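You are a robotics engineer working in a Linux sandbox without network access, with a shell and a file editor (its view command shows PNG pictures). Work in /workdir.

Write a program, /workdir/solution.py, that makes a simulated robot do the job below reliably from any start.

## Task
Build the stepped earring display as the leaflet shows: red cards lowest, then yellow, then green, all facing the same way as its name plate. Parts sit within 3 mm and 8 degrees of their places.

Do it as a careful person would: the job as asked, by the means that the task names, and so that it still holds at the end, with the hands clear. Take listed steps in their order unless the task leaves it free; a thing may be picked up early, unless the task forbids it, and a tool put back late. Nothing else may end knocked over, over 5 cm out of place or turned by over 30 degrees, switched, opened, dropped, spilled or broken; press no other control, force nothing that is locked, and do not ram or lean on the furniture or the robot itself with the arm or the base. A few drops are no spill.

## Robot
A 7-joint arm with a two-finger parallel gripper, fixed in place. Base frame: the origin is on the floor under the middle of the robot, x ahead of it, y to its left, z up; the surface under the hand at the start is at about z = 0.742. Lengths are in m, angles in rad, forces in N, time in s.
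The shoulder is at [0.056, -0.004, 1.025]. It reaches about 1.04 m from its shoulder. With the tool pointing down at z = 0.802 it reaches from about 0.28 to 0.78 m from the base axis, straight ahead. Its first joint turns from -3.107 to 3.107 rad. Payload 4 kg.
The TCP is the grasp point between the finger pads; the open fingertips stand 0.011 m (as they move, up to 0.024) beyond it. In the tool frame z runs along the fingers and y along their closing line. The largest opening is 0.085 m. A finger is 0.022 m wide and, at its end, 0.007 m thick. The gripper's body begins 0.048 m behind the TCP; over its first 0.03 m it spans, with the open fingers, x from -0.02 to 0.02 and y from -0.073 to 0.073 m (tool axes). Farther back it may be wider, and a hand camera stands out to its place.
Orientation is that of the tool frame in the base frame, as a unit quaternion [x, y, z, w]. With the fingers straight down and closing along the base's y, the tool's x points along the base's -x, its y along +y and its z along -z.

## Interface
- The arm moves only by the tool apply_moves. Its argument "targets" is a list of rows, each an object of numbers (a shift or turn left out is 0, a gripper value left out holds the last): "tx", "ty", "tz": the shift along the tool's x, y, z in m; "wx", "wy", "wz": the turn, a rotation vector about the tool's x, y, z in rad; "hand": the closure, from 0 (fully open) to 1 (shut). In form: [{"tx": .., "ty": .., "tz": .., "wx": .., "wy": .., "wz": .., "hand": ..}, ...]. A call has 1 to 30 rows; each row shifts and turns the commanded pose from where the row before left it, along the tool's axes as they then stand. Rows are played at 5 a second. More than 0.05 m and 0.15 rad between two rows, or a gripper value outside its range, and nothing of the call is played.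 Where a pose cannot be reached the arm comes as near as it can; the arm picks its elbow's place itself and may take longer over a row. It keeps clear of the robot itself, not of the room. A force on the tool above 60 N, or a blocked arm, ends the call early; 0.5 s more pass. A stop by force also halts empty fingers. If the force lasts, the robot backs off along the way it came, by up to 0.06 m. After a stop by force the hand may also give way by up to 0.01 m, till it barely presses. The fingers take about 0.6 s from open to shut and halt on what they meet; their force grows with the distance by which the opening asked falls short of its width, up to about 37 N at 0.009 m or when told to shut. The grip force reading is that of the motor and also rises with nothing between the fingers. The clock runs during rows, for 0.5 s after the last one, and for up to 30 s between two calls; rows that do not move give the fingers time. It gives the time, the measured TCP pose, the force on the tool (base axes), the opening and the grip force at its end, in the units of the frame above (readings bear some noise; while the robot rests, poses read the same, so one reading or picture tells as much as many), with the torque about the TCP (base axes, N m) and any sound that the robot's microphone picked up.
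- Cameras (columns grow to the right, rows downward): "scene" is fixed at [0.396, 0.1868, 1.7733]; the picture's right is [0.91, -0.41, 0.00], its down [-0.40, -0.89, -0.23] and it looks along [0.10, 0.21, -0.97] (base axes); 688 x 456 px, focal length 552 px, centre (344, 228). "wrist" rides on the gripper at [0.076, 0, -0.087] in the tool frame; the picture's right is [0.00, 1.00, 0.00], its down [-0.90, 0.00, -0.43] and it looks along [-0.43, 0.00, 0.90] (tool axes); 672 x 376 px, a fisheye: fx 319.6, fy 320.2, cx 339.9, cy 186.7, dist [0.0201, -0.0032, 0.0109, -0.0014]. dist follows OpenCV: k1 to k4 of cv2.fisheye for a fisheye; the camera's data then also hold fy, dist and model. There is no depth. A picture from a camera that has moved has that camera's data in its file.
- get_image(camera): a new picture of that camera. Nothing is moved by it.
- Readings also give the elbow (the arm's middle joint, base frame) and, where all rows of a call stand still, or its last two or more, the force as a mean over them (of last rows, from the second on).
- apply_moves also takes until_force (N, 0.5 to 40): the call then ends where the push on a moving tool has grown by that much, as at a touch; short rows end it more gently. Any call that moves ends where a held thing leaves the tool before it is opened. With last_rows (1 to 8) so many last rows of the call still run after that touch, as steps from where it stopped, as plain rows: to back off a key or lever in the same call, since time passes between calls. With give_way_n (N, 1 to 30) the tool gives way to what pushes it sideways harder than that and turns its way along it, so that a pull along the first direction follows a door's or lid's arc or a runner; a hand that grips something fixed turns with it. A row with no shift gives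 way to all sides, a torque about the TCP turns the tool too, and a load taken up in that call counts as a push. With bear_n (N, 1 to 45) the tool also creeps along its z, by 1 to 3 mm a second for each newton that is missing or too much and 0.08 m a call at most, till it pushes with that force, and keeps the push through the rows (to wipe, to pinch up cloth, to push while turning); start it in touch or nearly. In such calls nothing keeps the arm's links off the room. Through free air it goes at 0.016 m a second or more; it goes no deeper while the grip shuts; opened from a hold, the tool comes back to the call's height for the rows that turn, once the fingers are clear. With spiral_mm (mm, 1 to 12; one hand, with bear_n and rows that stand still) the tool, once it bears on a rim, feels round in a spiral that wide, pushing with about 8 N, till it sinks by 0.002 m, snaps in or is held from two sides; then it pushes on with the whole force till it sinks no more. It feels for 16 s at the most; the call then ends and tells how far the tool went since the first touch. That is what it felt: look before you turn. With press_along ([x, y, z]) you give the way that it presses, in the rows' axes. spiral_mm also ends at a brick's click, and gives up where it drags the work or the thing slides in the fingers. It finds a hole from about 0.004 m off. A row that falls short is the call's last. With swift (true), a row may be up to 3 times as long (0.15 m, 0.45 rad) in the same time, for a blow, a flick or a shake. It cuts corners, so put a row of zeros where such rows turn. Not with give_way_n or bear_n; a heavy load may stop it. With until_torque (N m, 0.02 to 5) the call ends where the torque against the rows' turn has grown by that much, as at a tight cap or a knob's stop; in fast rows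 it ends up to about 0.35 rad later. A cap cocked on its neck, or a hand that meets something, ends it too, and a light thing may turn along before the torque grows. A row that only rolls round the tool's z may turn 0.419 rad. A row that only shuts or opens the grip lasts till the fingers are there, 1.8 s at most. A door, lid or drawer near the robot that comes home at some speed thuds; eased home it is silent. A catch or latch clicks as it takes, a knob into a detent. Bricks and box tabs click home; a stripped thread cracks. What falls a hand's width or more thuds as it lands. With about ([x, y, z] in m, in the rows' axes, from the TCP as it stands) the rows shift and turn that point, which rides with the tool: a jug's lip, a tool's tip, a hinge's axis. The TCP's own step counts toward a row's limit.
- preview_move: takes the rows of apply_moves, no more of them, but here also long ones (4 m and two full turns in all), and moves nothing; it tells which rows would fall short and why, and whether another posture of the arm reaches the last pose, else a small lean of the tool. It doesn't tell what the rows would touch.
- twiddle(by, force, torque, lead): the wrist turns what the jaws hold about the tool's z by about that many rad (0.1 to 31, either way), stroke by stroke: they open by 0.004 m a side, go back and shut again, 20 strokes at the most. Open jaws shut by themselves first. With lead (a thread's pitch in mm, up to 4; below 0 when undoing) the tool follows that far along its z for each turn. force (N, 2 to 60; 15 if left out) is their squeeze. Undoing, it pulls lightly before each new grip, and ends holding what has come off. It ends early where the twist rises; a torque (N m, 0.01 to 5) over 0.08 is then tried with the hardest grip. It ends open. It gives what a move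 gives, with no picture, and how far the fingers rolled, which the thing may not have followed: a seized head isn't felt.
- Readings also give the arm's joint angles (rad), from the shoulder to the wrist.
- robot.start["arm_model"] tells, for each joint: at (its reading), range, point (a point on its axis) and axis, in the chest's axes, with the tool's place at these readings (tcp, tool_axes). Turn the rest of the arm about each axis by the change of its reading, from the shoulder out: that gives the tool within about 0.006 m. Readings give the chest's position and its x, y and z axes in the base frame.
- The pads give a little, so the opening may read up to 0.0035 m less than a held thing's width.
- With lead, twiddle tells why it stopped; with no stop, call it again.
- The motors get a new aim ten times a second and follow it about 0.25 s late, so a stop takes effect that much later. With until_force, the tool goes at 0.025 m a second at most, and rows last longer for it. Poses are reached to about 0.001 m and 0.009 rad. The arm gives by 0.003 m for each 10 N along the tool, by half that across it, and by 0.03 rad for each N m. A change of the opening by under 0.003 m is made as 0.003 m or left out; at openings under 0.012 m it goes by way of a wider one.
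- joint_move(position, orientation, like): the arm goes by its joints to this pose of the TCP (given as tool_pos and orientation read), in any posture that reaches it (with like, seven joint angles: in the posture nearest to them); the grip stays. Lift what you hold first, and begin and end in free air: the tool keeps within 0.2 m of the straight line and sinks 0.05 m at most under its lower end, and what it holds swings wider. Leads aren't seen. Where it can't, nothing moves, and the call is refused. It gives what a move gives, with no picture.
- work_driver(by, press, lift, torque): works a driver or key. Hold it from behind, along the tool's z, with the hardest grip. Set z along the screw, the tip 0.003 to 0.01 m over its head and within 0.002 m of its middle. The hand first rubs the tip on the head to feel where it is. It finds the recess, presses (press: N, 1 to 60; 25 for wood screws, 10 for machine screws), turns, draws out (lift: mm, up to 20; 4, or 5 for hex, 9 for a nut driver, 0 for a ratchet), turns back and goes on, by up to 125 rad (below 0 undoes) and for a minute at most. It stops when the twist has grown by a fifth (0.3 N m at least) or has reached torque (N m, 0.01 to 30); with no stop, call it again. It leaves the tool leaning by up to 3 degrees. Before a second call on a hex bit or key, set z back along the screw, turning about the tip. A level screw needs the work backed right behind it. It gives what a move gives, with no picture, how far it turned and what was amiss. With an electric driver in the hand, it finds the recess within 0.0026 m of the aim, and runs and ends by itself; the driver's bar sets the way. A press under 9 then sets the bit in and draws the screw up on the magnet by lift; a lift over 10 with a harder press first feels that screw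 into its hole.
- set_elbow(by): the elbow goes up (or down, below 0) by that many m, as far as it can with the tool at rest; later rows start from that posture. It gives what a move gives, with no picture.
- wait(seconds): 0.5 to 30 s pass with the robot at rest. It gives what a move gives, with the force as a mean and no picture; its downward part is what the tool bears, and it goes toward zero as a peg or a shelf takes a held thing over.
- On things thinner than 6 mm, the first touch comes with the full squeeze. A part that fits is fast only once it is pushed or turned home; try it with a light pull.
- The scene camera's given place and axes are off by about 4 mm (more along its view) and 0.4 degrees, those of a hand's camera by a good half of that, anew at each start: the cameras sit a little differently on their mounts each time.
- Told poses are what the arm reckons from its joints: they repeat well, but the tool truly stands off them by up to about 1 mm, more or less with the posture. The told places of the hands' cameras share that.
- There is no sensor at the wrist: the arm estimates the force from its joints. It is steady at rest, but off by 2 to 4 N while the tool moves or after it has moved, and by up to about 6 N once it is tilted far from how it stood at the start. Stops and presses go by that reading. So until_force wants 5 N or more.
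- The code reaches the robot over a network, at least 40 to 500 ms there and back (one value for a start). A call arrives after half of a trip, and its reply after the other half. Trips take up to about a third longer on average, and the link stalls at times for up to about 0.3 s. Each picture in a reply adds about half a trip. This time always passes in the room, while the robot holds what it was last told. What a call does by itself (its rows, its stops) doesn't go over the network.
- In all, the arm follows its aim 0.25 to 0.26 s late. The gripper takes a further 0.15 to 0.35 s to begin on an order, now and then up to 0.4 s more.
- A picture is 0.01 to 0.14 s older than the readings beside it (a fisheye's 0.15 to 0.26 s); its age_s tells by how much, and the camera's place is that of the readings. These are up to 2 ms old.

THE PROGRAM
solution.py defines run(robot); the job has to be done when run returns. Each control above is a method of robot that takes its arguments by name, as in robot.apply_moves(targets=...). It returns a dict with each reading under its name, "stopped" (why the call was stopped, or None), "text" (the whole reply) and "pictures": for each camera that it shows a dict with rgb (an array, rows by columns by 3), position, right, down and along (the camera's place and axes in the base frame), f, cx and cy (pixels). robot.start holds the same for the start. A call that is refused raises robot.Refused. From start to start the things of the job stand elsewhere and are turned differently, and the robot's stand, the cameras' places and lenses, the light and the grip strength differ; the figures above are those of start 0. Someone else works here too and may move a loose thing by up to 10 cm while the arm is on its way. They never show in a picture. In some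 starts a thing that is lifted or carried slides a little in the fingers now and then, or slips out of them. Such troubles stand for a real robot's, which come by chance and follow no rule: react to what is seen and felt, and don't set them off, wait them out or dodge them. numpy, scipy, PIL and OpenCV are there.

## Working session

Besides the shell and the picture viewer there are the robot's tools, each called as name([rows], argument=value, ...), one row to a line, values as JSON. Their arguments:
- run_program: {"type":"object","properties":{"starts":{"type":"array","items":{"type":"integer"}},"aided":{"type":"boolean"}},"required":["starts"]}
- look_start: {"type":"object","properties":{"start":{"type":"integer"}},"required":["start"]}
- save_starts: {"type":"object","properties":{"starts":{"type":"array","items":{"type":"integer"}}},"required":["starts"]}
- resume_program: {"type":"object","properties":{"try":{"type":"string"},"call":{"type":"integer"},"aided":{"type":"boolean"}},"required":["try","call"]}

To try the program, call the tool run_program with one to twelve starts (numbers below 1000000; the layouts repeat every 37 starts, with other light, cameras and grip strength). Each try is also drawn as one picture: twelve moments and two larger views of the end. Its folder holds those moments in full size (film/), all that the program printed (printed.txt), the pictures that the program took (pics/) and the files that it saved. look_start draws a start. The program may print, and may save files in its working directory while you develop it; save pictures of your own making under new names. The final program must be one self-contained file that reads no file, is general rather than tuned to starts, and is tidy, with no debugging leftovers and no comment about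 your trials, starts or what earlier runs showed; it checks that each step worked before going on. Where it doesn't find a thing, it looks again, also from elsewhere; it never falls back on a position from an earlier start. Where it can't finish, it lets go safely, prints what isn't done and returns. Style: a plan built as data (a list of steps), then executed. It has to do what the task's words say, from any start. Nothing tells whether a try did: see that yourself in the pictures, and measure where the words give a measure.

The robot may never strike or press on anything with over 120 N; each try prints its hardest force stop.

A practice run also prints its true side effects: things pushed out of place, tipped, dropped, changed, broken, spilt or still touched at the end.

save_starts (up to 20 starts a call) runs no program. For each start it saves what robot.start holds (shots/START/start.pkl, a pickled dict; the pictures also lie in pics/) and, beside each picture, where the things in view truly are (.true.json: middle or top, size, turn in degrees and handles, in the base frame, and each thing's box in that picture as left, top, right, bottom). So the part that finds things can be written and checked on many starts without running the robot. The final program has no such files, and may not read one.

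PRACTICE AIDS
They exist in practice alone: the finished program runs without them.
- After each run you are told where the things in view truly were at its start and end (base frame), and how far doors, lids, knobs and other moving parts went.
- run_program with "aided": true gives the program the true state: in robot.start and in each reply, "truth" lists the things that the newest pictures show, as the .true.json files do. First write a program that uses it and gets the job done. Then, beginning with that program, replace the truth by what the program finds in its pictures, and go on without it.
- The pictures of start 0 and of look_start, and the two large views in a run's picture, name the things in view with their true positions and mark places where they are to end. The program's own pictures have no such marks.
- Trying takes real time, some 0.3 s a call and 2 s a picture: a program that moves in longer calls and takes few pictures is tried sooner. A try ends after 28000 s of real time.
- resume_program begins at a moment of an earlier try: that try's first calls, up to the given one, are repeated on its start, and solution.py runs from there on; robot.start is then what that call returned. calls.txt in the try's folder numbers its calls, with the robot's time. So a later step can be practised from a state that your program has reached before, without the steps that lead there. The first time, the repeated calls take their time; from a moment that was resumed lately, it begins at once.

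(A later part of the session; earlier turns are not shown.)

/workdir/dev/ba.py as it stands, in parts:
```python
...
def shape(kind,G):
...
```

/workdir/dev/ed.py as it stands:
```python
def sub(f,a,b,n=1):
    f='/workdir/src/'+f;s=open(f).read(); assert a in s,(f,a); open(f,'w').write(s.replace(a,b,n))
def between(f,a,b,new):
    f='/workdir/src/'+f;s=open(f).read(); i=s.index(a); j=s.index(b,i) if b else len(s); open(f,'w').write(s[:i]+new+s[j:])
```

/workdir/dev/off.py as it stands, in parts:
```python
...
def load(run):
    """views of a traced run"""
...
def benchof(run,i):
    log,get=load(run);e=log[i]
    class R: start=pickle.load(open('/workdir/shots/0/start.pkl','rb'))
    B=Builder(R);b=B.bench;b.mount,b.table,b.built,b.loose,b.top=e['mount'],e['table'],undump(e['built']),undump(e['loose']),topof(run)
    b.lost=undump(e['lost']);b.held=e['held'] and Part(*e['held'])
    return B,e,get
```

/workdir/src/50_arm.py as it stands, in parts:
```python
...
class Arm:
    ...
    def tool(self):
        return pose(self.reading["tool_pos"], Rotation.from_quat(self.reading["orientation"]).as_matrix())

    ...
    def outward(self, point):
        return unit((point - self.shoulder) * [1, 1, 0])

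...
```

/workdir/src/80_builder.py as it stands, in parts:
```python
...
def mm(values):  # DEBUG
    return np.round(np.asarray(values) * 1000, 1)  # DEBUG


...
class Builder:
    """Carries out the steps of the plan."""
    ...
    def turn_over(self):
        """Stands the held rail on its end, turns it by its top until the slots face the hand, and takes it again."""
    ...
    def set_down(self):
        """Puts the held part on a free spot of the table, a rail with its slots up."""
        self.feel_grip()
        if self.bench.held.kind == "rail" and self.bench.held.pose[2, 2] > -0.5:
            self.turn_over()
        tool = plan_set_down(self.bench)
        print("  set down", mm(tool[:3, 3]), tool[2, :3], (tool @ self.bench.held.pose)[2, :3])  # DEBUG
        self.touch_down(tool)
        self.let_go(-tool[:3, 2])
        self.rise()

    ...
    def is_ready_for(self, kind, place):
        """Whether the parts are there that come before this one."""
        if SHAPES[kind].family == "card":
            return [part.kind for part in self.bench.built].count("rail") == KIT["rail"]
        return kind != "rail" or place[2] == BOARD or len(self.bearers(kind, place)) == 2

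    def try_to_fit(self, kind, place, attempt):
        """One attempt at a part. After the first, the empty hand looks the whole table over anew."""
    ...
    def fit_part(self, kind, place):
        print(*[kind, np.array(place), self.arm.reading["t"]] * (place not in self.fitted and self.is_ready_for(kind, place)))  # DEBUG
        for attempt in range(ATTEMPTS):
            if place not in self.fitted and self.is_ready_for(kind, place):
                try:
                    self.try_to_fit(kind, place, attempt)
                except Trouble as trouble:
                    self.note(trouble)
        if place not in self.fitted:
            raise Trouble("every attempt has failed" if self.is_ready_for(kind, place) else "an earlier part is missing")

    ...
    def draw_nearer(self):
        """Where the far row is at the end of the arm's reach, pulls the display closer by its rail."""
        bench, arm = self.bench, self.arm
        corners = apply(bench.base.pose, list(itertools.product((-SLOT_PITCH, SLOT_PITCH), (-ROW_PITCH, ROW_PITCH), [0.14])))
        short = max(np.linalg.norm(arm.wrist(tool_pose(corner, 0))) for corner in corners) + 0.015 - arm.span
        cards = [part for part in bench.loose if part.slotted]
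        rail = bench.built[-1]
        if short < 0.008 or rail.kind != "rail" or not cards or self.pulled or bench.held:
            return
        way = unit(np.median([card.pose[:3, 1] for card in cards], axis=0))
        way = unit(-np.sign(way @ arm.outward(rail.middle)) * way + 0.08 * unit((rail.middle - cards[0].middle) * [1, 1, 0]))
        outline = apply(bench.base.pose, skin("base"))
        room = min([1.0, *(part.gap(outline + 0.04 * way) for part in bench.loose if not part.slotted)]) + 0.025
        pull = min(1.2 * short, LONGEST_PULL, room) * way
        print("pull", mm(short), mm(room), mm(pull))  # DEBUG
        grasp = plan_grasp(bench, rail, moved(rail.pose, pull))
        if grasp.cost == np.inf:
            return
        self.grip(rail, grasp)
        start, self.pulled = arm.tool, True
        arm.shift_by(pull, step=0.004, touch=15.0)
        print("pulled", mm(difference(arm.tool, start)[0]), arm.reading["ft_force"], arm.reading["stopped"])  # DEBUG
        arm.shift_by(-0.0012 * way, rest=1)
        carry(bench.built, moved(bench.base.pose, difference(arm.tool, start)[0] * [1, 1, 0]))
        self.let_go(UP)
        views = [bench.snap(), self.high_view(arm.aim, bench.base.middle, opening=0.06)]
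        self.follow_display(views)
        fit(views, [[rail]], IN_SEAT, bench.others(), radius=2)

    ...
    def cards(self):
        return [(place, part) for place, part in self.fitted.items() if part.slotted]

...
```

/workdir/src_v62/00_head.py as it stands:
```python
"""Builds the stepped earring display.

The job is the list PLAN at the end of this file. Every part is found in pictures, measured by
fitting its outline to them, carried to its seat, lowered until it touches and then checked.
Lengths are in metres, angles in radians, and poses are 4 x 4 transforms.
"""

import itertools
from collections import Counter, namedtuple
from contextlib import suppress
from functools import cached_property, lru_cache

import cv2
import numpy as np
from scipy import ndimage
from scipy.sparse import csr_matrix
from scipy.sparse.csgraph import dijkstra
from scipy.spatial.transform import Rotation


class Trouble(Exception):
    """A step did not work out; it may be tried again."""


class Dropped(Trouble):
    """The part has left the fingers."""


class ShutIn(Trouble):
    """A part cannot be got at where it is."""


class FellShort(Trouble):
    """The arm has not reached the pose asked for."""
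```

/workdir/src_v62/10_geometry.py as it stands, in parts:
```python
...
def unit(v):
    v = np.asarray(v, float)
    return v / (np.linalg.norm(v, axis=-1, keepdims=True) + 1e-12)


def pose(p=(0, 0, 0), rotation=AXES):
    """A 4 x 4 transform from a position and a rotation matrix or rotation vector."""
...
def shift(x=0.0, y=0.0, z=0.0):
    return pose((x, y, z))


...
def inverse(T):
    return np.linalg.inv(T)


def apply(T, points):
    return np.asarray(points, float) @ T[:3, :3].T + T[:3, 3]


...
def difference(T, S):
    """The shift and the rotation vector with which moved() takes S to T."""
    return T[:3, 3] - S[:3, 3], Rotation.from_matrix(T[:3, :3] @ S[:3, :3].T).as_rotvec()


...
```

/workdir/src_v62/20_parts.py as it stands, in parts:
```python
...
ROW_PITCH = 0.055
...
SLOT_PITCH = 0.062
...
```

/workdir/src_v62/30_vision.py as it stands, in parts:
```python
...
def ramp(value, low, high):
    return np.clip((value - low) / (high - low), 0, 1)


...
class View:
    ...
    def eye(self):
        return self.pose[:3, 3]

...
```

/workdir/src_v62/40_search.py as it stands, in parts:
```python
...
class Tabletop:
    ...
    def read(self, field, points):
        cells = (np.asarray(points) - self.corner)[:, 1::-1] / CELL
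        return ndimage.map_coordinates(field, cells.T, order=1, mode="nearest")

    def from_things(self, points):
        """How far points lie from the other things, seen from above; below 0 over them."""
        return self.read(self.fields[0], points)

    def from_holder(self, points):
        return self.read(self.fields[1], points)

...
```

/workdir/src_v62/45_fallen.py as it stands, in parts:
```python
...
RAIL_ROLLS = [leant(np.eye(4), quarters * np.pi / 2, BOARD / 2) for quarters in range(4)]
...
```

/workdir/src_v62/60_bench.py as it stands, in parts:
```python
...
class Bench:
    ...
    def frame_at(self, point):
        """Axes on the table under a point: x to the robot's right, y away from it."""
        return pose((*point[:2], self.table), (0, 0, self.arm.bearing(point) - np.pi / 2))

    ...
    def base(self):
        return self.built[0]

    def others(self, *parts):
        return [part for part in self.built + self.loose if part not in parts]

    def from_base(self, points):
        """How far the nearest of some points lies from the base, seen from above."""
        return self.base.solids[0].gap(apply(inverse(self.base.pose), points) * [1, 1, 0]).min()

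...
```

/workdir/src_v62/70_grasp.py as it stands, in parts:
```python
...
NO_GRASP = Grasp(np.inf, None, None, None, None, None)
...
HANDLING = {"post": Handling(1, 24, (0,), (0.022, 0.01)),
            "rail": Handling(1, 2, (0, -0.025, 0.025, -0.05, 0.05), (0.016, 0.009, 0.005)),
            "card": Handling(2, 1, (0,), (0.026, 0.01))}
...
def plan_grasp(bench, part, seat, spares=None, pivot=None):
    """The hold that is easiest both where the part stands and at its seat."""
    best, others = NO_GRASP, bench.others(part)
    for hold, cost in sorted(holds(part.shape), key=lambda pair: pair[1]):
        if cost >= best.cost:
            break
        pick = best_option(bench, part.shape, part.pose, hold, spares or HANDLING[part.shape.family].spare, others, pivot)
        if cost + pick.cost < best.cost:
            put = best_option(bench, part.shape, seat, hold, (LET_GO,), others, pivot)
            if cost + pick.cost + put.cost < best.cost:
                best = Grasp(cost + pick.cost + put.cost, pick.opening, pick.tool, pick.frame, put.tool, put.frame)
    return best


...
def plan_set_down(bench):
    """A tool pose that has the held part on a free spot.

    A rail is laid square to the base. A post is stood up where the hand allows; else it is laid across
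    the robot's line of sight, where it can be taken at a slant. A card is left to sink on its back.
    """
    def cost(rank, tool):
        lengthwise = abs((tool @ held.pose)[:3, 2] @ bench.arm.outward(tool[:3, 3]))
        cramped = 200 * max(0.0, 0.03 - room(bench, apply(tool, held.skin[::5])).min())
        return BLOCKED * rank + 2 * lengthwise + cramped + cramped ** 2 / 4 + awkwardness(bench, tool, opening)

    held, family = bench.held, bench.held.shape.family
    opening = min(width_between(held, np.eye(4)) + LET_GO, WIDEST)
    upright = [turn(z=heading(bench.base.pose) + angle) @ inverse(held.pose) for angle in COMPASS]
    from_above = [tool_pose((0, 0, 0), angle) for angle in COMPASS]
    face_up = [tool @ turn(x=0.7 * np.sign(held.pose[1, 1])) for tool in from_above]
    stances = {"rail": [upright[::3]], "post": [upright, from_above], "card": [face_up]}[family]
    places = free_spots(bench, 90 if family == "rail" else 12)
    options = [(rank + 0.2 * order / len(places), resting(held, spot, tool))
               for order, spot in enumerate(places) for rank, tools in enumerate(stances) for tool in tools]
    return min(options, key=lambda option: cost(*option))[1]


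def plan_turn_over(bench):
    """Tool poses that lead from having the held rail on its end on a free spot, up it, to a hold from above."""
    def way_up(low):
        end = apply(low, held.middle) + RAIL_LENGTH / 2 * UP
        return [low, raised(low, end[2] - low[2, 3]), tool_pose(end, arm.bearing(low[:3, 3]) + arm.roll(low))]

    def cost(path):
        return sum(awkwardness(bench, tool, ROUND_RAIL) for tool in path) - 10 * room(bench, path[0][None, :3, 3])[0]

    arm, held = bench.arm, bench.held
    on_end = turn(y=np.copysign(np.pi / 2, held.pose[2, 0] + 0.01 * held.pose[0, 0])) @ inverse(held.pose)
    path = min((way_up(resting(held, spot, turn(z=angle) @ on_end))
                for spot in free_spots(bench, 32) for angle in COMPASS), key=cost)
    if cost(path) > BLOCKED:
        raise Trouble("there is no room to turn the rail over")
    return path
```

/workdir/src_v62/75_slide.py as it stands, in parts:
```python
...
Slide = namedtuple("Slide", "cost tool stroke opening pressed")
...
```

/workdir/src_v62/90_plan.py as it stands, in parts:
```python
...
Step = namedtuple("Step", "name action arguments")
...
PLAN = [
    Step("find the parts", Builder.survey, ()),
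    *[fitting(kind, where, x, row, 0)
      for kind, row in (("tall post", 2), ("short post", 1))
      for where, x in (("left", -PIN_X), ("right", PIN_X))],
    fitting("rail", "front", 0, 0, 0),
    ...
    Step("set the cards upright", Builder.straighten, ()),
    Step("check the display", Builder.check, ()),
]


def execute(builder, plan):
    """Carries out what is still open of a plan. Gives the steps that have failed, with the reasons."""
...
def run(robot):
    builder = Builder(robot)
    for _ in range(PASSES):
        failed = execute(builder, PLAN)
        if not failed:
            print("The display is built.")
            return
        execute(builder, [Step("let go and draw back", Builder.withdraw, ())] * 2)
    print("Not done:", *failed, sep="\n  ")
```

```bash
cd /workdir && cat src/40_search.py; sed -n '/^def share/,$p' src/45_fallen.py; sed -n '1,/^class Tabletop/p' src/45_fallen.py
```

```text
# ---------------------------------------------------------------- searching

CELL = 0.002


def spots(xs, ys):
    return np.array(list(itertools.product(xs, ys)), float)


def ring(radius):
    return circle(np.zeros(3), radius, 0.01)[:, :2]


def probes(family):
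    """What a part looks like from above: rows of surface, height, places and weight."""
    if family == "base":
        xs, ys = np.linspace(-0.118, 0.118, 12), np.linspace(-0.073, 0.073, 8)
        around = np.vstack([spots(xs, (-0.09, 0.09)), spots((-0.135, 0.135), ys)])
        within = np.vstack([spots(xs, ys[[0, 3, 4, -1]]), spots(xs[[0, -1]], ys)])
        return [("walnut", BOARD, within, 0.6), ("walnut", BOARD, around, -0.6),
                ("glint", BOARD + 0.011, spots((-PIN_X, PIN_X), (-ROW_PITCH, 0, ROW_PITCH)), 0.6),
                ("glint", BOARD + 0.011, within, -0.6)]
    if family == "rail":
        xs = [-PIN_X, PIN_X, *(k * SLOT_PITCH + d for k in (-1, 0, 1) for d in np.linspace(-0.019, 0.019, 4))]
        return [("groove", BOARD, spots(xs, [0]), 1.2), ("groove", BOARD, spots(xs, (-0.009, 0.009)), -0.7),
                ("groove", BOARD, spots((-0.093, -0.031, 0.031, 0.093), [0]), -0.5),
                ("wood", BOARD, spots(xs, (-0.008, 0.008)), 0.2)]
    if family == "overturned rail":
        xs = np.linspace(-0.115, 0.115, 16)
        around = np.vstack([spots(xs, (-0.024, 0.024)), spots((-0.132, 0.132), (-0.004, 0, 0.004))])
        return [(surface, BOARD, places, sign * weight) for surface, sign in (("wood", 1), ("walnut", -1))
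                for places, weight in ((spots(xs, (-0.004, 0.004)), 1), (around, -1))]
    if family == "post":
        return [("yellow", height, ring(radius), weight)
                for height in (0.008, 0.024) for radius, weight in ((0.005, 0.5), (0.024, -0.5))]
    top, xs = SLOT_FLOOR + CARD_HEIGHT, np.linspace(-0.02, 0.02, 9)
    if family == "flat card":
        return [("rim", 0.001, np.vstack([spots(xs, (-y, y)), spots((-x, x), 1.4 * xs)]), weight)
                for x, y, weight in ((0.022, 0.03, 1), (0.028, 0.036, -0.7))]
    return [("ridge", top, spots(xs, [0]), 1.3), ("ridge", top, spots(xs, (-0.006, 0.006)), -1.0),
            ("ridge", top, spots((-0.028, 0.028), [0]), -0.3)]


class Chart:
    """Pictures laid over one another on level planes above a square of the table."""

    def __init__(self, views, middle, half):
        self.views, self.corner = views, middle - [half, half, 0]
        ticks = np.arange(0, 2 * half, CELL)
        self.grid = self.corner + np.stack([*np.meshgrid(ticks, ticks), np.zeros((len(ticks),) * 2)], -1)
        self.layers = {}

    def places(self, view, height):
        """Where each cell lies in a picture, and whether it shows there."""
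        points = self.grid + height * UP
        coarse = points[::3, ::3]
        seen = view.sees(coarse.reshape(-1, 3)).reshape(coarse.shape[:2])
        return view.project(points), seen.repeat(3, 0).repeat(3, 1)[:len(points), :len(points)]

    def layer(self, surface, height):
        if (surface, height) not in self.layers:
            total, count = 0, 0.3
            for view in self.views:
                pixels, seen = self.places(view, height)
                total, count = total + seen * sample(view.paint(surface), pixels), count + seen
            self.layers[surface, height] = cv2.GaussianBlur((total / count).astype(np.float32), (0, 0), 0.8)
        return self.layers[surface, height]

    def guesses(self, family, count):
        """The likeliest poses of a part of this family, the best first."""
        turns = {"post": 1, "card": 24, "flat card": 24}.get(family, 90)
        best, best_angle = np.full(self.grid.shape[:2], -np.inf), np.zeros(self.grid.shape[:2])
        rows = probes(family)
        half = int(max(np.linalg.norm(row[2], axis=1).max() for row in rows) / CELL) + 2
        for angle in np.arange(turns) * np.pi / turns:
            kernels = {}
            for surface, height, places, weight in rows:
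                kernel = kernels.setdefault((surface, height), np.zeros((2 * half + 1,) * 2, np.float32))
                cells = np.rint(places @ turn(z=angle)[:2, :2].T / CELL).astype(int) + half
                np.add.at(kernel, (cells[:, 1], cells[:, 0]), weight / len(places))
            score = sum(cv2.filter2D(self.layer(*key), -1, kernel, borderType=cv2.BORDER_CONSTANT)
                        for key, kernel in kernels.items())
            best_angle[score > best] = angle
            best = np.maximum(best, score)
        peaks = np.argwhere((best == ndimage.maximum_filter(best, 11)) & (best > 0.1))
        peaks = sorted(map(tuple, peaks), key=lambda cell: -best[cell])[:count]
        self.debug = [best[cell] for cell in peaks]  # DEBUG
        return [pose(self.grid[cell], (0, 0, best_angle[cell])) for cell in peaks]

    def search(self, family, count, known):
        """The standing parts of a family, other than the known ones, that the pictures bear out."""
        found = []
        for guess in self.guesses(family, count):
            if any(part.shape.family == family and distance(part.pose, guess) < 0.012 for part in known):
                continue
            if family == "card":
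                part = Part("red card", raised(guess, SLOT_FLOOR), slotted=True)
                fit_standing(self.views, part, known)
                found.append(max((Part(f"{colour} card", part.pose @ turn(z=angle), slotted=True)
                                  for colour in COLOURS for angle in (0, np.pi)),
                                 key=lambda card: colouring(self.views, card, known)))
            else:
                for kind in (kind for kind in SHAPES if SHAPES[kind].family == family):
                    found.append(Part(kind, guess))
                    fit_standing(self.views, found[-1], known)
        kept = []
        for part in sorted(found, key=lambda part: -agreement(self.views, [part], known)):
            if is_there(self.views, part, known + kept):
                kept.append(part)
        return kept


def filled(corners, shape):
    """A mask of the convex hull of some places, given as column and row."""
    mask = np.zeros(shape, np.uint8)
    if len(corners):
        cv2.fillConvexPoly(mask, cv2.convexHull(np.rint(corners).astype(np.int32)), 1)
    return mask > 0


class Tabletop:
    """The table's colour and extent, the cards' holder, and the things that are not of this job.

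    edge is a pose on the table's near edge before the robot, with its y pointing inland.
    """

    def __init__(self, chart, known, robot):
        self.corner, self.grid = chart.corner, chart.grid
        around = apply(known[0].pose, list(itertools.product(np.linspace(-0.16, 0.16, 40), (-0.095, 0.095), [0])))
        self.colour = np.median(np.vstack([sample(view.rgb, view.project(around)[None])[0, view.sees(around, known)]
                                           for view in chart.views]), axis=0)
        bare = np.zeros(self.grid.shape[:2], bool)
        votes, count, colours = np.zeros(bare.shape), np.zeros(bare.shape, int), []
        for view in chart.views:
            pixels, seen = chart.places(view, 0)
            alike = ndimage.binary_opening(sample(view.like(self.colour, 0.08, 0.3), pixels) > 0.5, iterations=2)
            bare |= seen & alike
            votes += seen * (alike - 0.5)
            count += seen
            colours.append(np.uint8(sample(view.rgb, pixels)) * seen[..., None])
        middle = len(colours) - 1 - count // 2
        median = np.take_along_axis(np.sort(colours, axis=0), middle[None, ..., None], axis=0)[0]
        self.edge = self.find_edge(np.float32(median), votes > 0, robot)
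        inside = (self.grid - self.edge[:3, 3]) @ self.edge[:3, 1] > 0
        labels = ndimage.label(ndimage.binary_opening(inside & (votes > 0), iterations=3))[0]
        self.top = self.footprint(self.grid[labels == np.bincount(labels.ravel(), minlength=2)[1:].argmax() + 1])
        covered = self.top & ~bare
        for part in known:
            if not part.slotted:
                covered &= ~self.footprint(part.skin)
        covered = ndimage.binary_fill_holes(ndimage.binary_opening(covered, np.ones((7, 7))))
        covered = ndimage.binary_propagation(ndimage.binary_erosion(covered, iterations=12), mask=covered)
        cards = self.footprint([part.middle for part in known if part.slotted])
        self.holder = ndimage.binary_propagation(cards & covered, mask=covered)
        self.things = covered & ~self.holder
        self.fields = [CELL * (ndimage.distance_transform_edt(~mask) - ndimage.distance_transform_edt(mask))
                       for mask in (self.things, self.holder)]

    def find_edge(self, colours, table, robot):
        """The straight line before the robot along all of which the table's colour gives way to another."""
        def step(edge):
            inland, outside = sample(layers, (apply(edge, sides) - self.corner)[..., :2] / CELL)
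            change = np.linalg.norm(np.median(inland - outside, axis=0)[1:])
            return (inland - outside)[:, 0].mean() + 3 * min(change, 0.25) * inland[:, 0].mean() ** 3

        layers = cv2.GaussianBlur(np.dstack([table, np.log(colours + 4)]), (0, 0), 1)
        sides = np.array([[(x, y, 0) for x in np.linspace(-0.3, 0.4, 70)] for y in (0.005, -0.005)])
        return max((robot @ turn(z=angle) @ shift(y=ahead)
                    for angle in np.arange(-0.4, 0.4, 0.008) for ahead in np.arange(0.12, 0.6, 0.003)), key=step)

    def footprint(self, points):
        return filled((np.reshape(points, (-1, 3)) - self.corner)[:, :2] / CELL, self.grid.shape[:2])

    def read(self, field, points):
        cells = (np.asarray(points) - self.corner)[:, 1::-1] / CELL
        return ndimage.map_coordinates(field, cells.T, order=1, mode="nearest")

    def from_things(self, points):
        """How far points lie from the other things, seen from above; below 0 over them."""
        return self.read(self.fields[0], points)

    def from_holder(self, points):
        return self.read(self.fields[1], points)

    def inland(self, points):
        return apply(inverse(self.edge), points)[..., 1]


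def share(views, part, others, surface, *axes):
    """How much the points of a grid in a part's frame look like a kind of surface."""
    points = apply(part.pose, list(itertools.product(*axes)))
    votes = [sample(view.paint(surface), view.project(points)[None])[0, view.sees(points, set(others) - {part})]
             for view in views]
    return float(np.concatenate([[0], *votes]).mean())


def band_share(views, card, others):
    heights = CARD_HEIGHT - np.array([0.004, 0.008, 0.013])
    return share(views, card, others, card.kind.split()[0], np.linspace(-0.019, 0.019, 9), [0], heights)


def colouring(views, part, others):
    """How far a part has its own colour in the pictures, up to 1."""
    if part.shape.family == "post":
        return share(views, part, others, "yellow", [0], [0], np.linspace(0.1, 0.9, 9) * part.shape.height)
    if part.shape.family != "card":
        return share(views, part, others, "wood", np.linspace(-0.09, 0.09, 9), (-0.008, 0.008), [BOARD])
    views = [view for view in views if unit(part.middle - view.eye) @ part.pose[:3, 1] > 0.2]
    body = share(views, part, others, part.kind.split()[0], (-0.018, 0, 0.018), [0], (0.022, 0.029, 0.036))
    return band_share(views, part, others) - body


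def is_there(views, part, others):
    """Whether there is room for a part, and both outline and colour speak for it."""
    least = {"base": 0.4, "rail": 0.68, "post": 0.48, "card": 0.42}[part.shape.family]
    return (all(other.gap([part.middle]) > 0.005 and other.gap(part.skin) > -0.0035 for other in others)
            and agreement(views, [part], others) > least and colouring(views, part, others) > 0.4)


def plate_contrast(views, base):
    """How much paler the middle of the base's front is than its ends, beside the name plate."""
    ratios = []
    for view in views:
        if unit(apply(base, (0, -0.08, 0)) - view.eye) @ base[:3, 1] > 0.15:
            xs = np.linspace(-0.122, 0.122, 62)
            points = apply(base, [(x, -0.08, BOARD / 2) for x in xs])
            seen, green = view.sees(points), sample(view.rgb, view.project(points)[None])[0, :, 1] + 5
            plate, ends = green[seen & (np.abs(xs) < 0.09)], green[seen & (np.abs(xs) > 0.108)]
            if len(plate) > 15 and len(ends) > 2:
                ratios.append(np.percentile(plate, 60) / np.median(ends))
    return float(np.median(ratios)) if ratios else 0.0


# ---------------------------------------------------------------- finding a part that has fallen

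VOXEL = 0.004
CARD_STOCK = np.array([1.2, 1.0, 0.96])     # a card's colour as a multiple of the table's
RAIL_ROLLS = [leant(np.eye(4), quarters * np.pi / 2, BOARD / 2) for quarters in range(4)]

Sighting = namedtuple("Sighting", "merit part views")


def paints_of(view, kind, table_colour, others):
    """How much each pixel looks like the body and like the top of a part, leaving out known parts."""
    family = SHAPES[kind].family
    if family == "post":
        paints = np.dstack([view.paint("yellow")] * 2)
    else:
        stock = view.like(table_colour * CARD_STOCK, 0.15, 0.6)
        stock *= 0.4 + 0.6 * ramp(view.rgb[..., 1] / table_colour[1], 0.6, 1.5)
        paints = np.dstack([stock, np.maximum(stock, view.paint(kind.split()[0]))])
        paints *= 1 - view.like(table_colour, 0.08, 0.3)[..., None]
        burnt_out = ramp(view.rgb[..., :2].min(2, keepdims=True), 238, 250)
        paints = np.maximum(paints, burnt_out)
    paints = cv2.morphologyEx(paints.astype(np.float32), cv2.MORPH_CLOSE, np.ones((5, 5), np.uint8))
    for part in others:
        if part.shape.family == family:
            paints[filled(view.project(part.skin), paints.shape[:2])] = 0.1
        elif family == "post" and part.kind == "rail":
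            paints[filled(view.project(part.skin), paints.shape[:2])] *= 0.6
    return cv2.GaussianBlur(paints, (0, 0), 1.2)


def cloud(views, paints, cells, top, others):
    """For each cell in space, the mean paints of the pictures that show it against the table."""
    def shows(view, points):
        behind = view.eye + (points - view.eye) * ((view.eye - top.corner)[2] / (view.eye - points)[:, 2:])
        return view.sees(points, others) & (top.read(1.0 * top.top, behind) > 0.5) & (top.from_things(behind) > 0.006)

    votes = np.array([sample(paint, view.project(cells.reshape(len(cells), -1, 3))).reshape(-1, 2)
                      for view, paint in zip(views, paints)])
    likely = np.flatnonzero(votes[..., 1].sum(0) > 1.0)
    seen = np.array([shows(view, cells.reshape(-1, 3)[likely]) for view in views])[..., None]
    field = np.zeros(votes.shape[1:])
    field[likely] = (votes[:, likely] * seen).sum(0) / (seen.sum(0) + 1.5)
    return field.T.reshape(2, *cells.shape[:3])


def feelers(kind):
    """Rows of points round a part's middle, the paint that is asked for there, and its weight."""
    half = SHAPES[kind].height / 2
    if SHAPES[kind].family == "post":
        body = [(*place, z) for place in ring(0.006)[::3] for z in np.linspace(0.003 - half, half - 0.003, 5)]
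        top = [(0, 0, half + z) for z in (0.004, 0.008, 0.011)]
        beside = [(*place, z) for place in ring(0.019)[::2] for z in (0.004 - half, 0, half - 0.004, half + 0.006)]
    else:
        xs = np.linspace(-0.018, 0.018, 4)
        body = list(itertools.product(xs, [0], np.linspace(-0.026, 0.01, 4)))
        top = list(itertools.product(xs, [0], (0.018, 0.026)))
        beside = [*itertools.product((-0.028, 0.028), [0], np.linspace(-0.026, 0.026, 4)),
                  *itertools.product(xs, [0], (-0.036, 0.036)),
                  *itertools.product((-0.018, 0.018), (-0.012, 0.012), (-0.026, 0.01))]
    return [(np.array(body), 0, 0.75), (np.array(top), 1, 0.25), (np.array(beside), 0, -0.7)]


def rough_poses(fields, corner, kind):
    """Poses in which a part fills one of the dense places of a cloud, by a random search."""
    random, rows = np.random.default_rng(0), feelers(kind)
    dense = ndimage.gaussian_filter(fields[0] ** 2, 2)
    peaks = np.argwhere((dense == ndimage.maximum_filter(dense, 13)) & (dense > 0.005))
    for peak in sorted(peaks, key=lambda cell: -dense[tuple(cell)])[:5]:
        turns = Rotation.from_quat(random.normal(size=(300, 4))).as_matrix()
        middles, best = np.tile(peak * VOXEL, (len(turns), 1)), np.full(len(turns), -np.inf)
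        for scale in np.geomspace(1, 0.06, 150):
            new_turns = Rotation.from_rotvec(random.normal(0, 0.35 * scale, middles.shape)).as_matrix() @ turns
            new_middles = middles + random.normal(0, 0.009 * scale, middles.shape)
            score = 0
            for points, paint, weight in rows:
                cells = (new_turns @ points.T + new_middles[..., None]).transpose(1, 0, 2) / VOXEL
                score += weight * ndimage.map_coordinates(fields[paint], cells, order=1).mean(1)
            better = score > best
            turns[better], middles[better], best[better] = new_turns[better], new_middles[better], score[better]
        kept = []
        for i in np.argsort(-best):
            if len(kept) < 6 and all(turns[i, :, 2] @ T[:3, 2] < 0.9 for T in kept):
                kept.append(pose(corner + middles[i], turns[i]) @ shift(z=-SHAPES[kind].height / 2))
        yield from kept


def rail_poses(views, near, others):
    """Poses in which a rail may lie, on the table or on other parts, level or sloping."""
    def is_new(guess):
        return not any(other.kind == "rail" and distance(other.pose, guess) < 0.012
                       and abs(other.pose[:3, 0] @ guess[:3, 0]) > 0.99 for other in others)

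    def merit(at):
        return agreement(views, [Part("rail", at)])

    for height in np.arange(0, 0.1, 0.015):
        chart = Chart(views, near + height * UP, 0.25)
        for guess in filter(is_new, chart.guesses("rail", 5)):
            yield max((guess @ turn(y=slope) for slope in np.linspace(-0.48, 0.48, 13)), key=merit)
        for guess in filter(is_new, chart.guesses("overturned rail", 6)):
            yield max((guess @ turn(y=slope) @ RAIL_ROLLS[2] for slope in np.linspace(-0.48, 0.48, 13)), key=merit)


def flat_poses(views, near):
    """Poses in which a card may lie flat, on the table or on a board."""
    for height in (0.0012, BOARD + 0.0012):
        for guess in Chart(views, near + height * UP, 0.2).guesses("flat card", 3):
            yield guess @ turn(x=np.pi / 2) @ shift(z=-CARD_HEIGHT / 2)


def turned_over(part):
    """A part as it lies, and turned by half a turn about its x, its y and its z."""
    half = shift(z=part.shape.height / 2)
    return [Part(part.kind, part.pose @ half @ pose(rotation=spin) @ inverse(half))
            for spin in (np.zeros(3), *np.pi * AXES)]


def by_band(views, card, last, others):
    """The card turned so that its band is where the pictures show one.

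    Where they show none, it has its back to them and is taken to have toppled from the pose last.
    """
    def likelihood(card):
        facing = np.mean([unit(card.middle - view.eye) @ card.pose[:3, 1] for view in views])
        return colouring(views, card, others) - 0.15 * facing + 0.04 * card.pose[:3, 0] @ last[:3, 0]

    return max(turned_over(card), key=likelihood)


def find_fallen(views, lost, near, top, others):
    """The likeliest pose of a lost part that lies anyhow near a point on the table."""
    def merit(part):
        points = np.vstack([part.skin, part.middle])
        heights = points[:, 2] - near[2]
        close = [other for other in others if distance(other.pose, part.pose) < 0.22]
        gap = min([heights.min(), *(other.gap(points) for other in close)])
        sunk = max(0.0, -0.002 - gap, 0.008 - top.from_things([part.middle])[0])
        afloat = max(0.0, min(gap, np.maximum(heights - BOARD, top.from_holder(points)).min()) - 0.006)
        doubled = sum(np.mean(other.shape.solids[0].gap(apply(inverse(other.pose), points)) < 0.003)
                      for other in close if other.shape.family == part.shape.family)
        upright = 0.04 * part.pose[2, 2] * (part.kind == "rail")
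        return agreement(views, [part], others) + upright - 30 * sunk - 15 * afloat - doubled ** 2

    if lost.kind == "rail":
        guesses = rail_poses(views, near, others)
    else:
        cells = near - [0.16, 0.16, VOXEL] + VOXEL * np.stack(np.indices((80, 80, 42)), -1)
        fields = cloud(views, [paints_of(view, lost.kind, top.colour, others) for view in views], cells, top, others)
        guesses = rough_poses(fields, cells[0, 0, 0], lost.kind)
    if lost.shape.family == "card":
        guesses = [*guesses, *flat_poses(views, near)]
    found = [Part(lost.kind, guess) for guess in (lost.pose, *guesses)]
    for count in (len(found), 8, 4):
        found = found[:count]
        if lost.shape.family == "card":
            found = [by_band(views, card, lost.pose, others) for card in found]
        if lost.kind == "rail" and count <= 8:
            found = [Part("rail", rail.pose @ roll) for rail in found for roll in RAIL_ROLLS]
        for part in found:
            fit(views, [[part]], FREE, others, radius=4)
        found.sort(key=merit, reverse=True)
    print("  fallen", *["%.2f z%.0f %s|" % (merit(p), 1000 * (p.middle[2] - near[2]), p.pose[2, :3].round(2)) for p in found[:3]])  # DEBUG
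    return Sighting(merit(found[0]), found[0], views)
```

```bash
cd /workdir && cat > final.sh <<'EOF'
#!/bin/bash
cd /workdir && cat src/*.py | grep -v '# DEBUG' > ${1:-solution.py}
EOF
chmod +x final.sh && ./final.sh /tmp/final.py && python -m pyflakes /tmp/final.py 2>&1 | head; awk 'length>120{print FNR": "length": "$0}' /tmp/final.py; python - <<'EOF'
import ast,re,collections
s=open('/tmp/final.py').read();t=ast.parse(s)
words=collections.Counter(n.id if isinstance(n,ast.Name) else n.attr for n in ast.walk(t) if isinstance(n,(ast.Name,ast.Attribute)) and isinstance(n.ctx,ast.Load))
for n in ast.walk(t):
    if isinstance(n,(ast.FunctionDef,ast.ClassDef)) and not words[n.name] and n.name[0]!='_': print('unused def',n.name)
    if isinstance(n,ast.Attribute) and isinstance(n.ctx,ast.Store) and not words[n.attr]: print('unused attr',n.attr)
    if isinstance(n,ast.FunctionDef):
        loads={m.id for m in ast.walk(n) if isinstance(m,ast.Name) and isinstance(m.ctx,ast.Load)}
        for v in {m.id for m in ast.walk(n) if isinstance(m,ast.Name) and isinstance(m.ctx,ast.Store)}|{a.arg for a in n.args.args}:
            if v not in loads and v not in('_','self'): print('unused local',n.name,v)
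for n in t.body:
    if isinstance(n,ast.Assign):
        for m in ast.walk(n.targets[0]):
            if isinstance(m,ast.Name) and not words[m.id]: print('unused const',m.id)
print(len(s.splitlines()), re.findall(r'print\(.*',s), len(re.findall(r'\n\n\n\n',s)), len(re.findall(r'[^\n]\n\n(def|class) ',s)))
EOF
```

```text
python3.13: No module named pyflakes
1320: 124:             frame = self.frame_at(guess.middle) @ shift(y=np.clip(self.top.from_things([guess.middle])[0] - 0.07, -0.15, 0))
1488: 122:         pick = best_option(bench, part.shape, part.pose, hold, spares or HANDLING[part.shape.family].spare, others, pivot)
1695: 121:             yield Slide(np.abs(lean).sum() + 30 * abs(aside), frame @ moved(tool, by), length * frame[:3, 0], 0.0, False)
1709: 122:         cost = 1.5 * (bench.from_base(end) < 0.001) + 2 * ramp(bench.top.from_things(end).min(), 0.03, -0.02) - side @ way
1812: 131:         floor = bench.table + np.where(np.minimum(bench.top.from_things(points), bench.top.from_holder(points)) < 0.01, 0.08, 0.02)
2345: 121:             raise Trouble("every attempt has failed" if self.is_ready_for(kind, place) else "an earlier part is missing")
2355: 125:         corners = apply(bench.base.pose, list(itertools.product((-SLOT_PITCH, SLOT_PITCH), (-ROW_PITCH, ROW_PITCH), [0.14])))
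2362: 125:         way = unit(-np.sign(way @ arm.outward(rail.middle)) * way + 0.08 * unit((rail.middle - cards[0].middle) * [1, 1, 0]))
unused def run
2501 ['print(self.grid[labels == np.bincount(labels.ravel(), minlength=2)[1:].argmax() + 1])', 'print(part.skin)', 'print([part.middle for part in known if part.slotted])', 'print(self, points):', 'print(card.skin), iterations=2)', 'print(bench.base.skin), np.zeros_like(under), 1.0 * top.things', 'print(part.skin), part.pose[2, 3] + part.shape.height) for part in bench.others())]:', 'print(f"Noticed: {trouble}.")', 'print("The display is built.")', 'print("Not done:", *failed, sep="\\n  ")'] 1 2
```

```bash
cd /workdir && python - <<'EOF'
exec(open('dev/ed.py').read())
sub('60_bench.py','''            frame = self.frame_at(guess.middle) @ shift(y=np.clip(self.top.from_things([guess.middle])[0] - 0.07, -0.15, 0))
''','''            nearer = np.clip(0.07 - self.top.from_things([guess.middle])[0], 0, 0.15)
            frame = self.frame_at(guess.middle) @ shift(y=-nearer)
''')
sub('70_grasp.py','''    best, others = NO_GRASP, bench.others(part)
''','''    best, others, spares = NO_GRASP, bench.others(part), spares or HANDLING[part.shape.family].spare
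''')
sub('70_grasp.py','hold, spares or HANDLING[part.shape.family].spare, others, pivot)','hold, spares, others, pivot)')
sub('75_slide.py','''            yield Slide(np.abs(lean).sum() + 30 * abs(aside), frame @''','''            cost = np.abs(lean).sum() + 30 * abs(aside)
            yield Slide(cost, frame @''')
sub('75_slide.py','''        cost = 1.5 * (bench.from_base(end) < 0.001) + 2 * ramp(bench.top.from_things(end).min(), 0.03, -0.02) - side @ way
''','''        cramped = ramp(bench.top.from_things(end).min(), 0.03, -0.02)
        cost = 1.5 * (bench.from_base(end) < 0.001) + 2 * cramped - side @ way
''')
sub('80_builder.py','''        floor = bench.table + np.where(np.minimum(bench.top.from_things(points), bench.top.from_holder(points)) < 0.01, 0.08, 0.02)
''','''        over_things = np.minimum(bench.top.from_things(points), bench.top.from_holder(points)) < 0.01
        floor = bench.table + np.where(over_things, 0.08, 0.02)
''')
sub('80_builder.py','''            raise Trouble("every attempt has failed" if self.is_ready_for(kind, place) else "an earlier part is missing")
''','''            ready = self.is_ready_for(kind, place)
            raise Trouble("every attempt has failed" if ready else "an earlier part is missing")
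''')
sub('80_builder.py','''        corners = apply(bench.base.pose, list(itertools.product((-SLOT_PITCH, SLOT_PITCH), (-ROW_PITCH, ROW_PITCH), [0.14])))
''','''        corners = apply(bench.base.pose, [(x * SLOT_PITCH, y * ROW_PITCH, 0.14) for x in (-1, 1) for y in (-1, 1)])
''')
sub('80_builder.py','''        way = unit(np.median([card.pose[:3, 1] for card in cards], axis=0))
        way = unit(-np.sign(way @ arm.outward(rail.middle)) * way + 0.08 * unit((rail.middle - cards[0].middle) * [1, 1, 0]))
''','''        along_holder = unit(np.median([card.pose[:3, 1] for card in cards], axis=0))
        off_holder = unit((rail.middle - cards[0].middle) * [1, 1, 0])
        way = unit(0.08 * off_holder - np.sign(along_holder @ arm.outward(rail.middle)) * along_holder)
''')
# a rail that cannot be turned over is laid down as it is
sub('70_grasp.py','raise Trouble("there is no room to turn the rail over")','raise ShutIn("there is no room to turn the rail over")')
sub('70_grasp.py','''    stances = {"rail": [upright[::3]], "post"''','''    rolled = [tool @ held.pose @ roll @ inverse(held.pose) for tool in upright[::3] for roll in RAIL_ROLLS]
    stances = {"rail": [[tool for tool in rolled if tool[2, 2] < -0.3]],
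               "post"''')
sub('80_builder.py','''> -0.5:
            self.turn_over()''','''> -0.5:
            with suppress(ShutIn):
                self.turn_over()''')
sub('80_builder.py','a rail with its slots up."""','a rail with its slots up if there is room to turn it."""')
sub('00_head.py','"""A part cannot be got at where it is."""','"""The hand has no room to work on a part."""')
sub('90_plan.py','''    Step("check the display", Builder.check, ()),
''','''    Step("check the display", Builder.check, ()),
    Step("let go and take the hand clear", Builder.withdraw, ()),
''')
sub('90_plan.py','''        execute(builder, [Step("let go and draw back", Builder.withdraw, ())] * 2)
''','''    execute(builder, PLAN[-1:])
''')
sub('90_plan.py','except Trouble as trouble:','except SETBACKS as trouble:')
sub('80_builder.py','''                    self.try_to_fit(kind, place, attempt)
                except Trouble as trouble:''','''                    self.try_to_fit(kind, place, attempt)
                except SETBACKS as trouble:''')
sub('00_head.py','''    """The arm has not reached the pose asked for."""

''','''    """The arm has not reached the pose asked for."""


# A step also fails where the pictures leave nothing to reckon with.
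SETBACKS = (Trouble, ValueError, IndexError, cv2.error)

''')
sub('80_builder.py','''        print(f"Noticed: {trouble}.")
''','''        print(f"Noticed: {trouble}.")
        print(*__import__("traceback").format_exception(trouble)[-3:] * (not isinstance(trouble, Trouble)), end="")  # DEBUG
''')
EOF
./final.sh /tmp/final.py; awk 'length>120{print FNR": "length": "$0}' /tmp/final.py; python - <<'EOF'
import re
s=open('/tmp/final.py').read()
for m in re.finditer(r'\n\n\n\n|[^\n]\n\n(def|class) ',s): print(repr(s[m.start()-60:m.end()+30]))
EOF
```

```text
'---------------------------------------------------- pictures\n\ndef ramp(value, low, high):\n    re'
'----------------------------------------------------- the arm\n\ndef tool_pose(point, camera_side, '
'8), Trial(spiral=True, then_sound=True), Trial(spiral=True))\n\n\n\n\n\n\nclass Builder:\n    """Carri'
```

```bash
cd /workdir && python - <<'EOF'
exec(open('dev/ed.py').read())
between('80_builder.py','\n\ndef mm(','\n\nclass Builder','''def mm(values): return np.round(np.asarray(values) * 1000, 1)  # DEBUG
def rel(T, S): return mm(np.concatenate(difference(inverse(S) @ T, np.eye(4))))  # DEBUG
''')
EOF
./final.sh /tmp/final.py; grep -n -B4 "^class Builder" /tmp/final.py | cut -c1-60; python - <<'EOF'
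exec(open('/workdir/dev/off.py').read())
log,get=load('060*')
for i in [k for k,l in enumerate(log) if l['held'] and l['held'][0]=='rail'][-2:]:
    B,e,get=benchof('060*',i);b=B.bench;t=time.time();T=plan_set_down(b);print(i,(T@b.held.pose)[:3,2:].T.ravel(),time.time()-t)
    b.held.pose=b.held.pose@RAIL_ROLLS[1];T=plan_set_down(b);print(i,(T@b.held.pose)[:3,2:].T.ravel(),T[2,2])
EOF
./build.sh
```

```text
1789-CARD_TRIALS = (Trial(), Trial(), Trial(x=0.0009), Trial
1790-               Trial(x=0.0018), Trial(x=-0.0018), Trial
1791-
1792-
1793:class Builder:
46 [0.   0.   1.   0.78 0.07 0.73] 0.41931629180908203
46 [ 0.52 -0.85  0.    0.78  0.07  0.75] -1.0
59 [-0.   -0.    1.    0.54  0.37  0.73] 0.4081571102142334
59 [ 0.52 -0.85  0.    0.54  0.37  0.75] -0.9999999999999998
```

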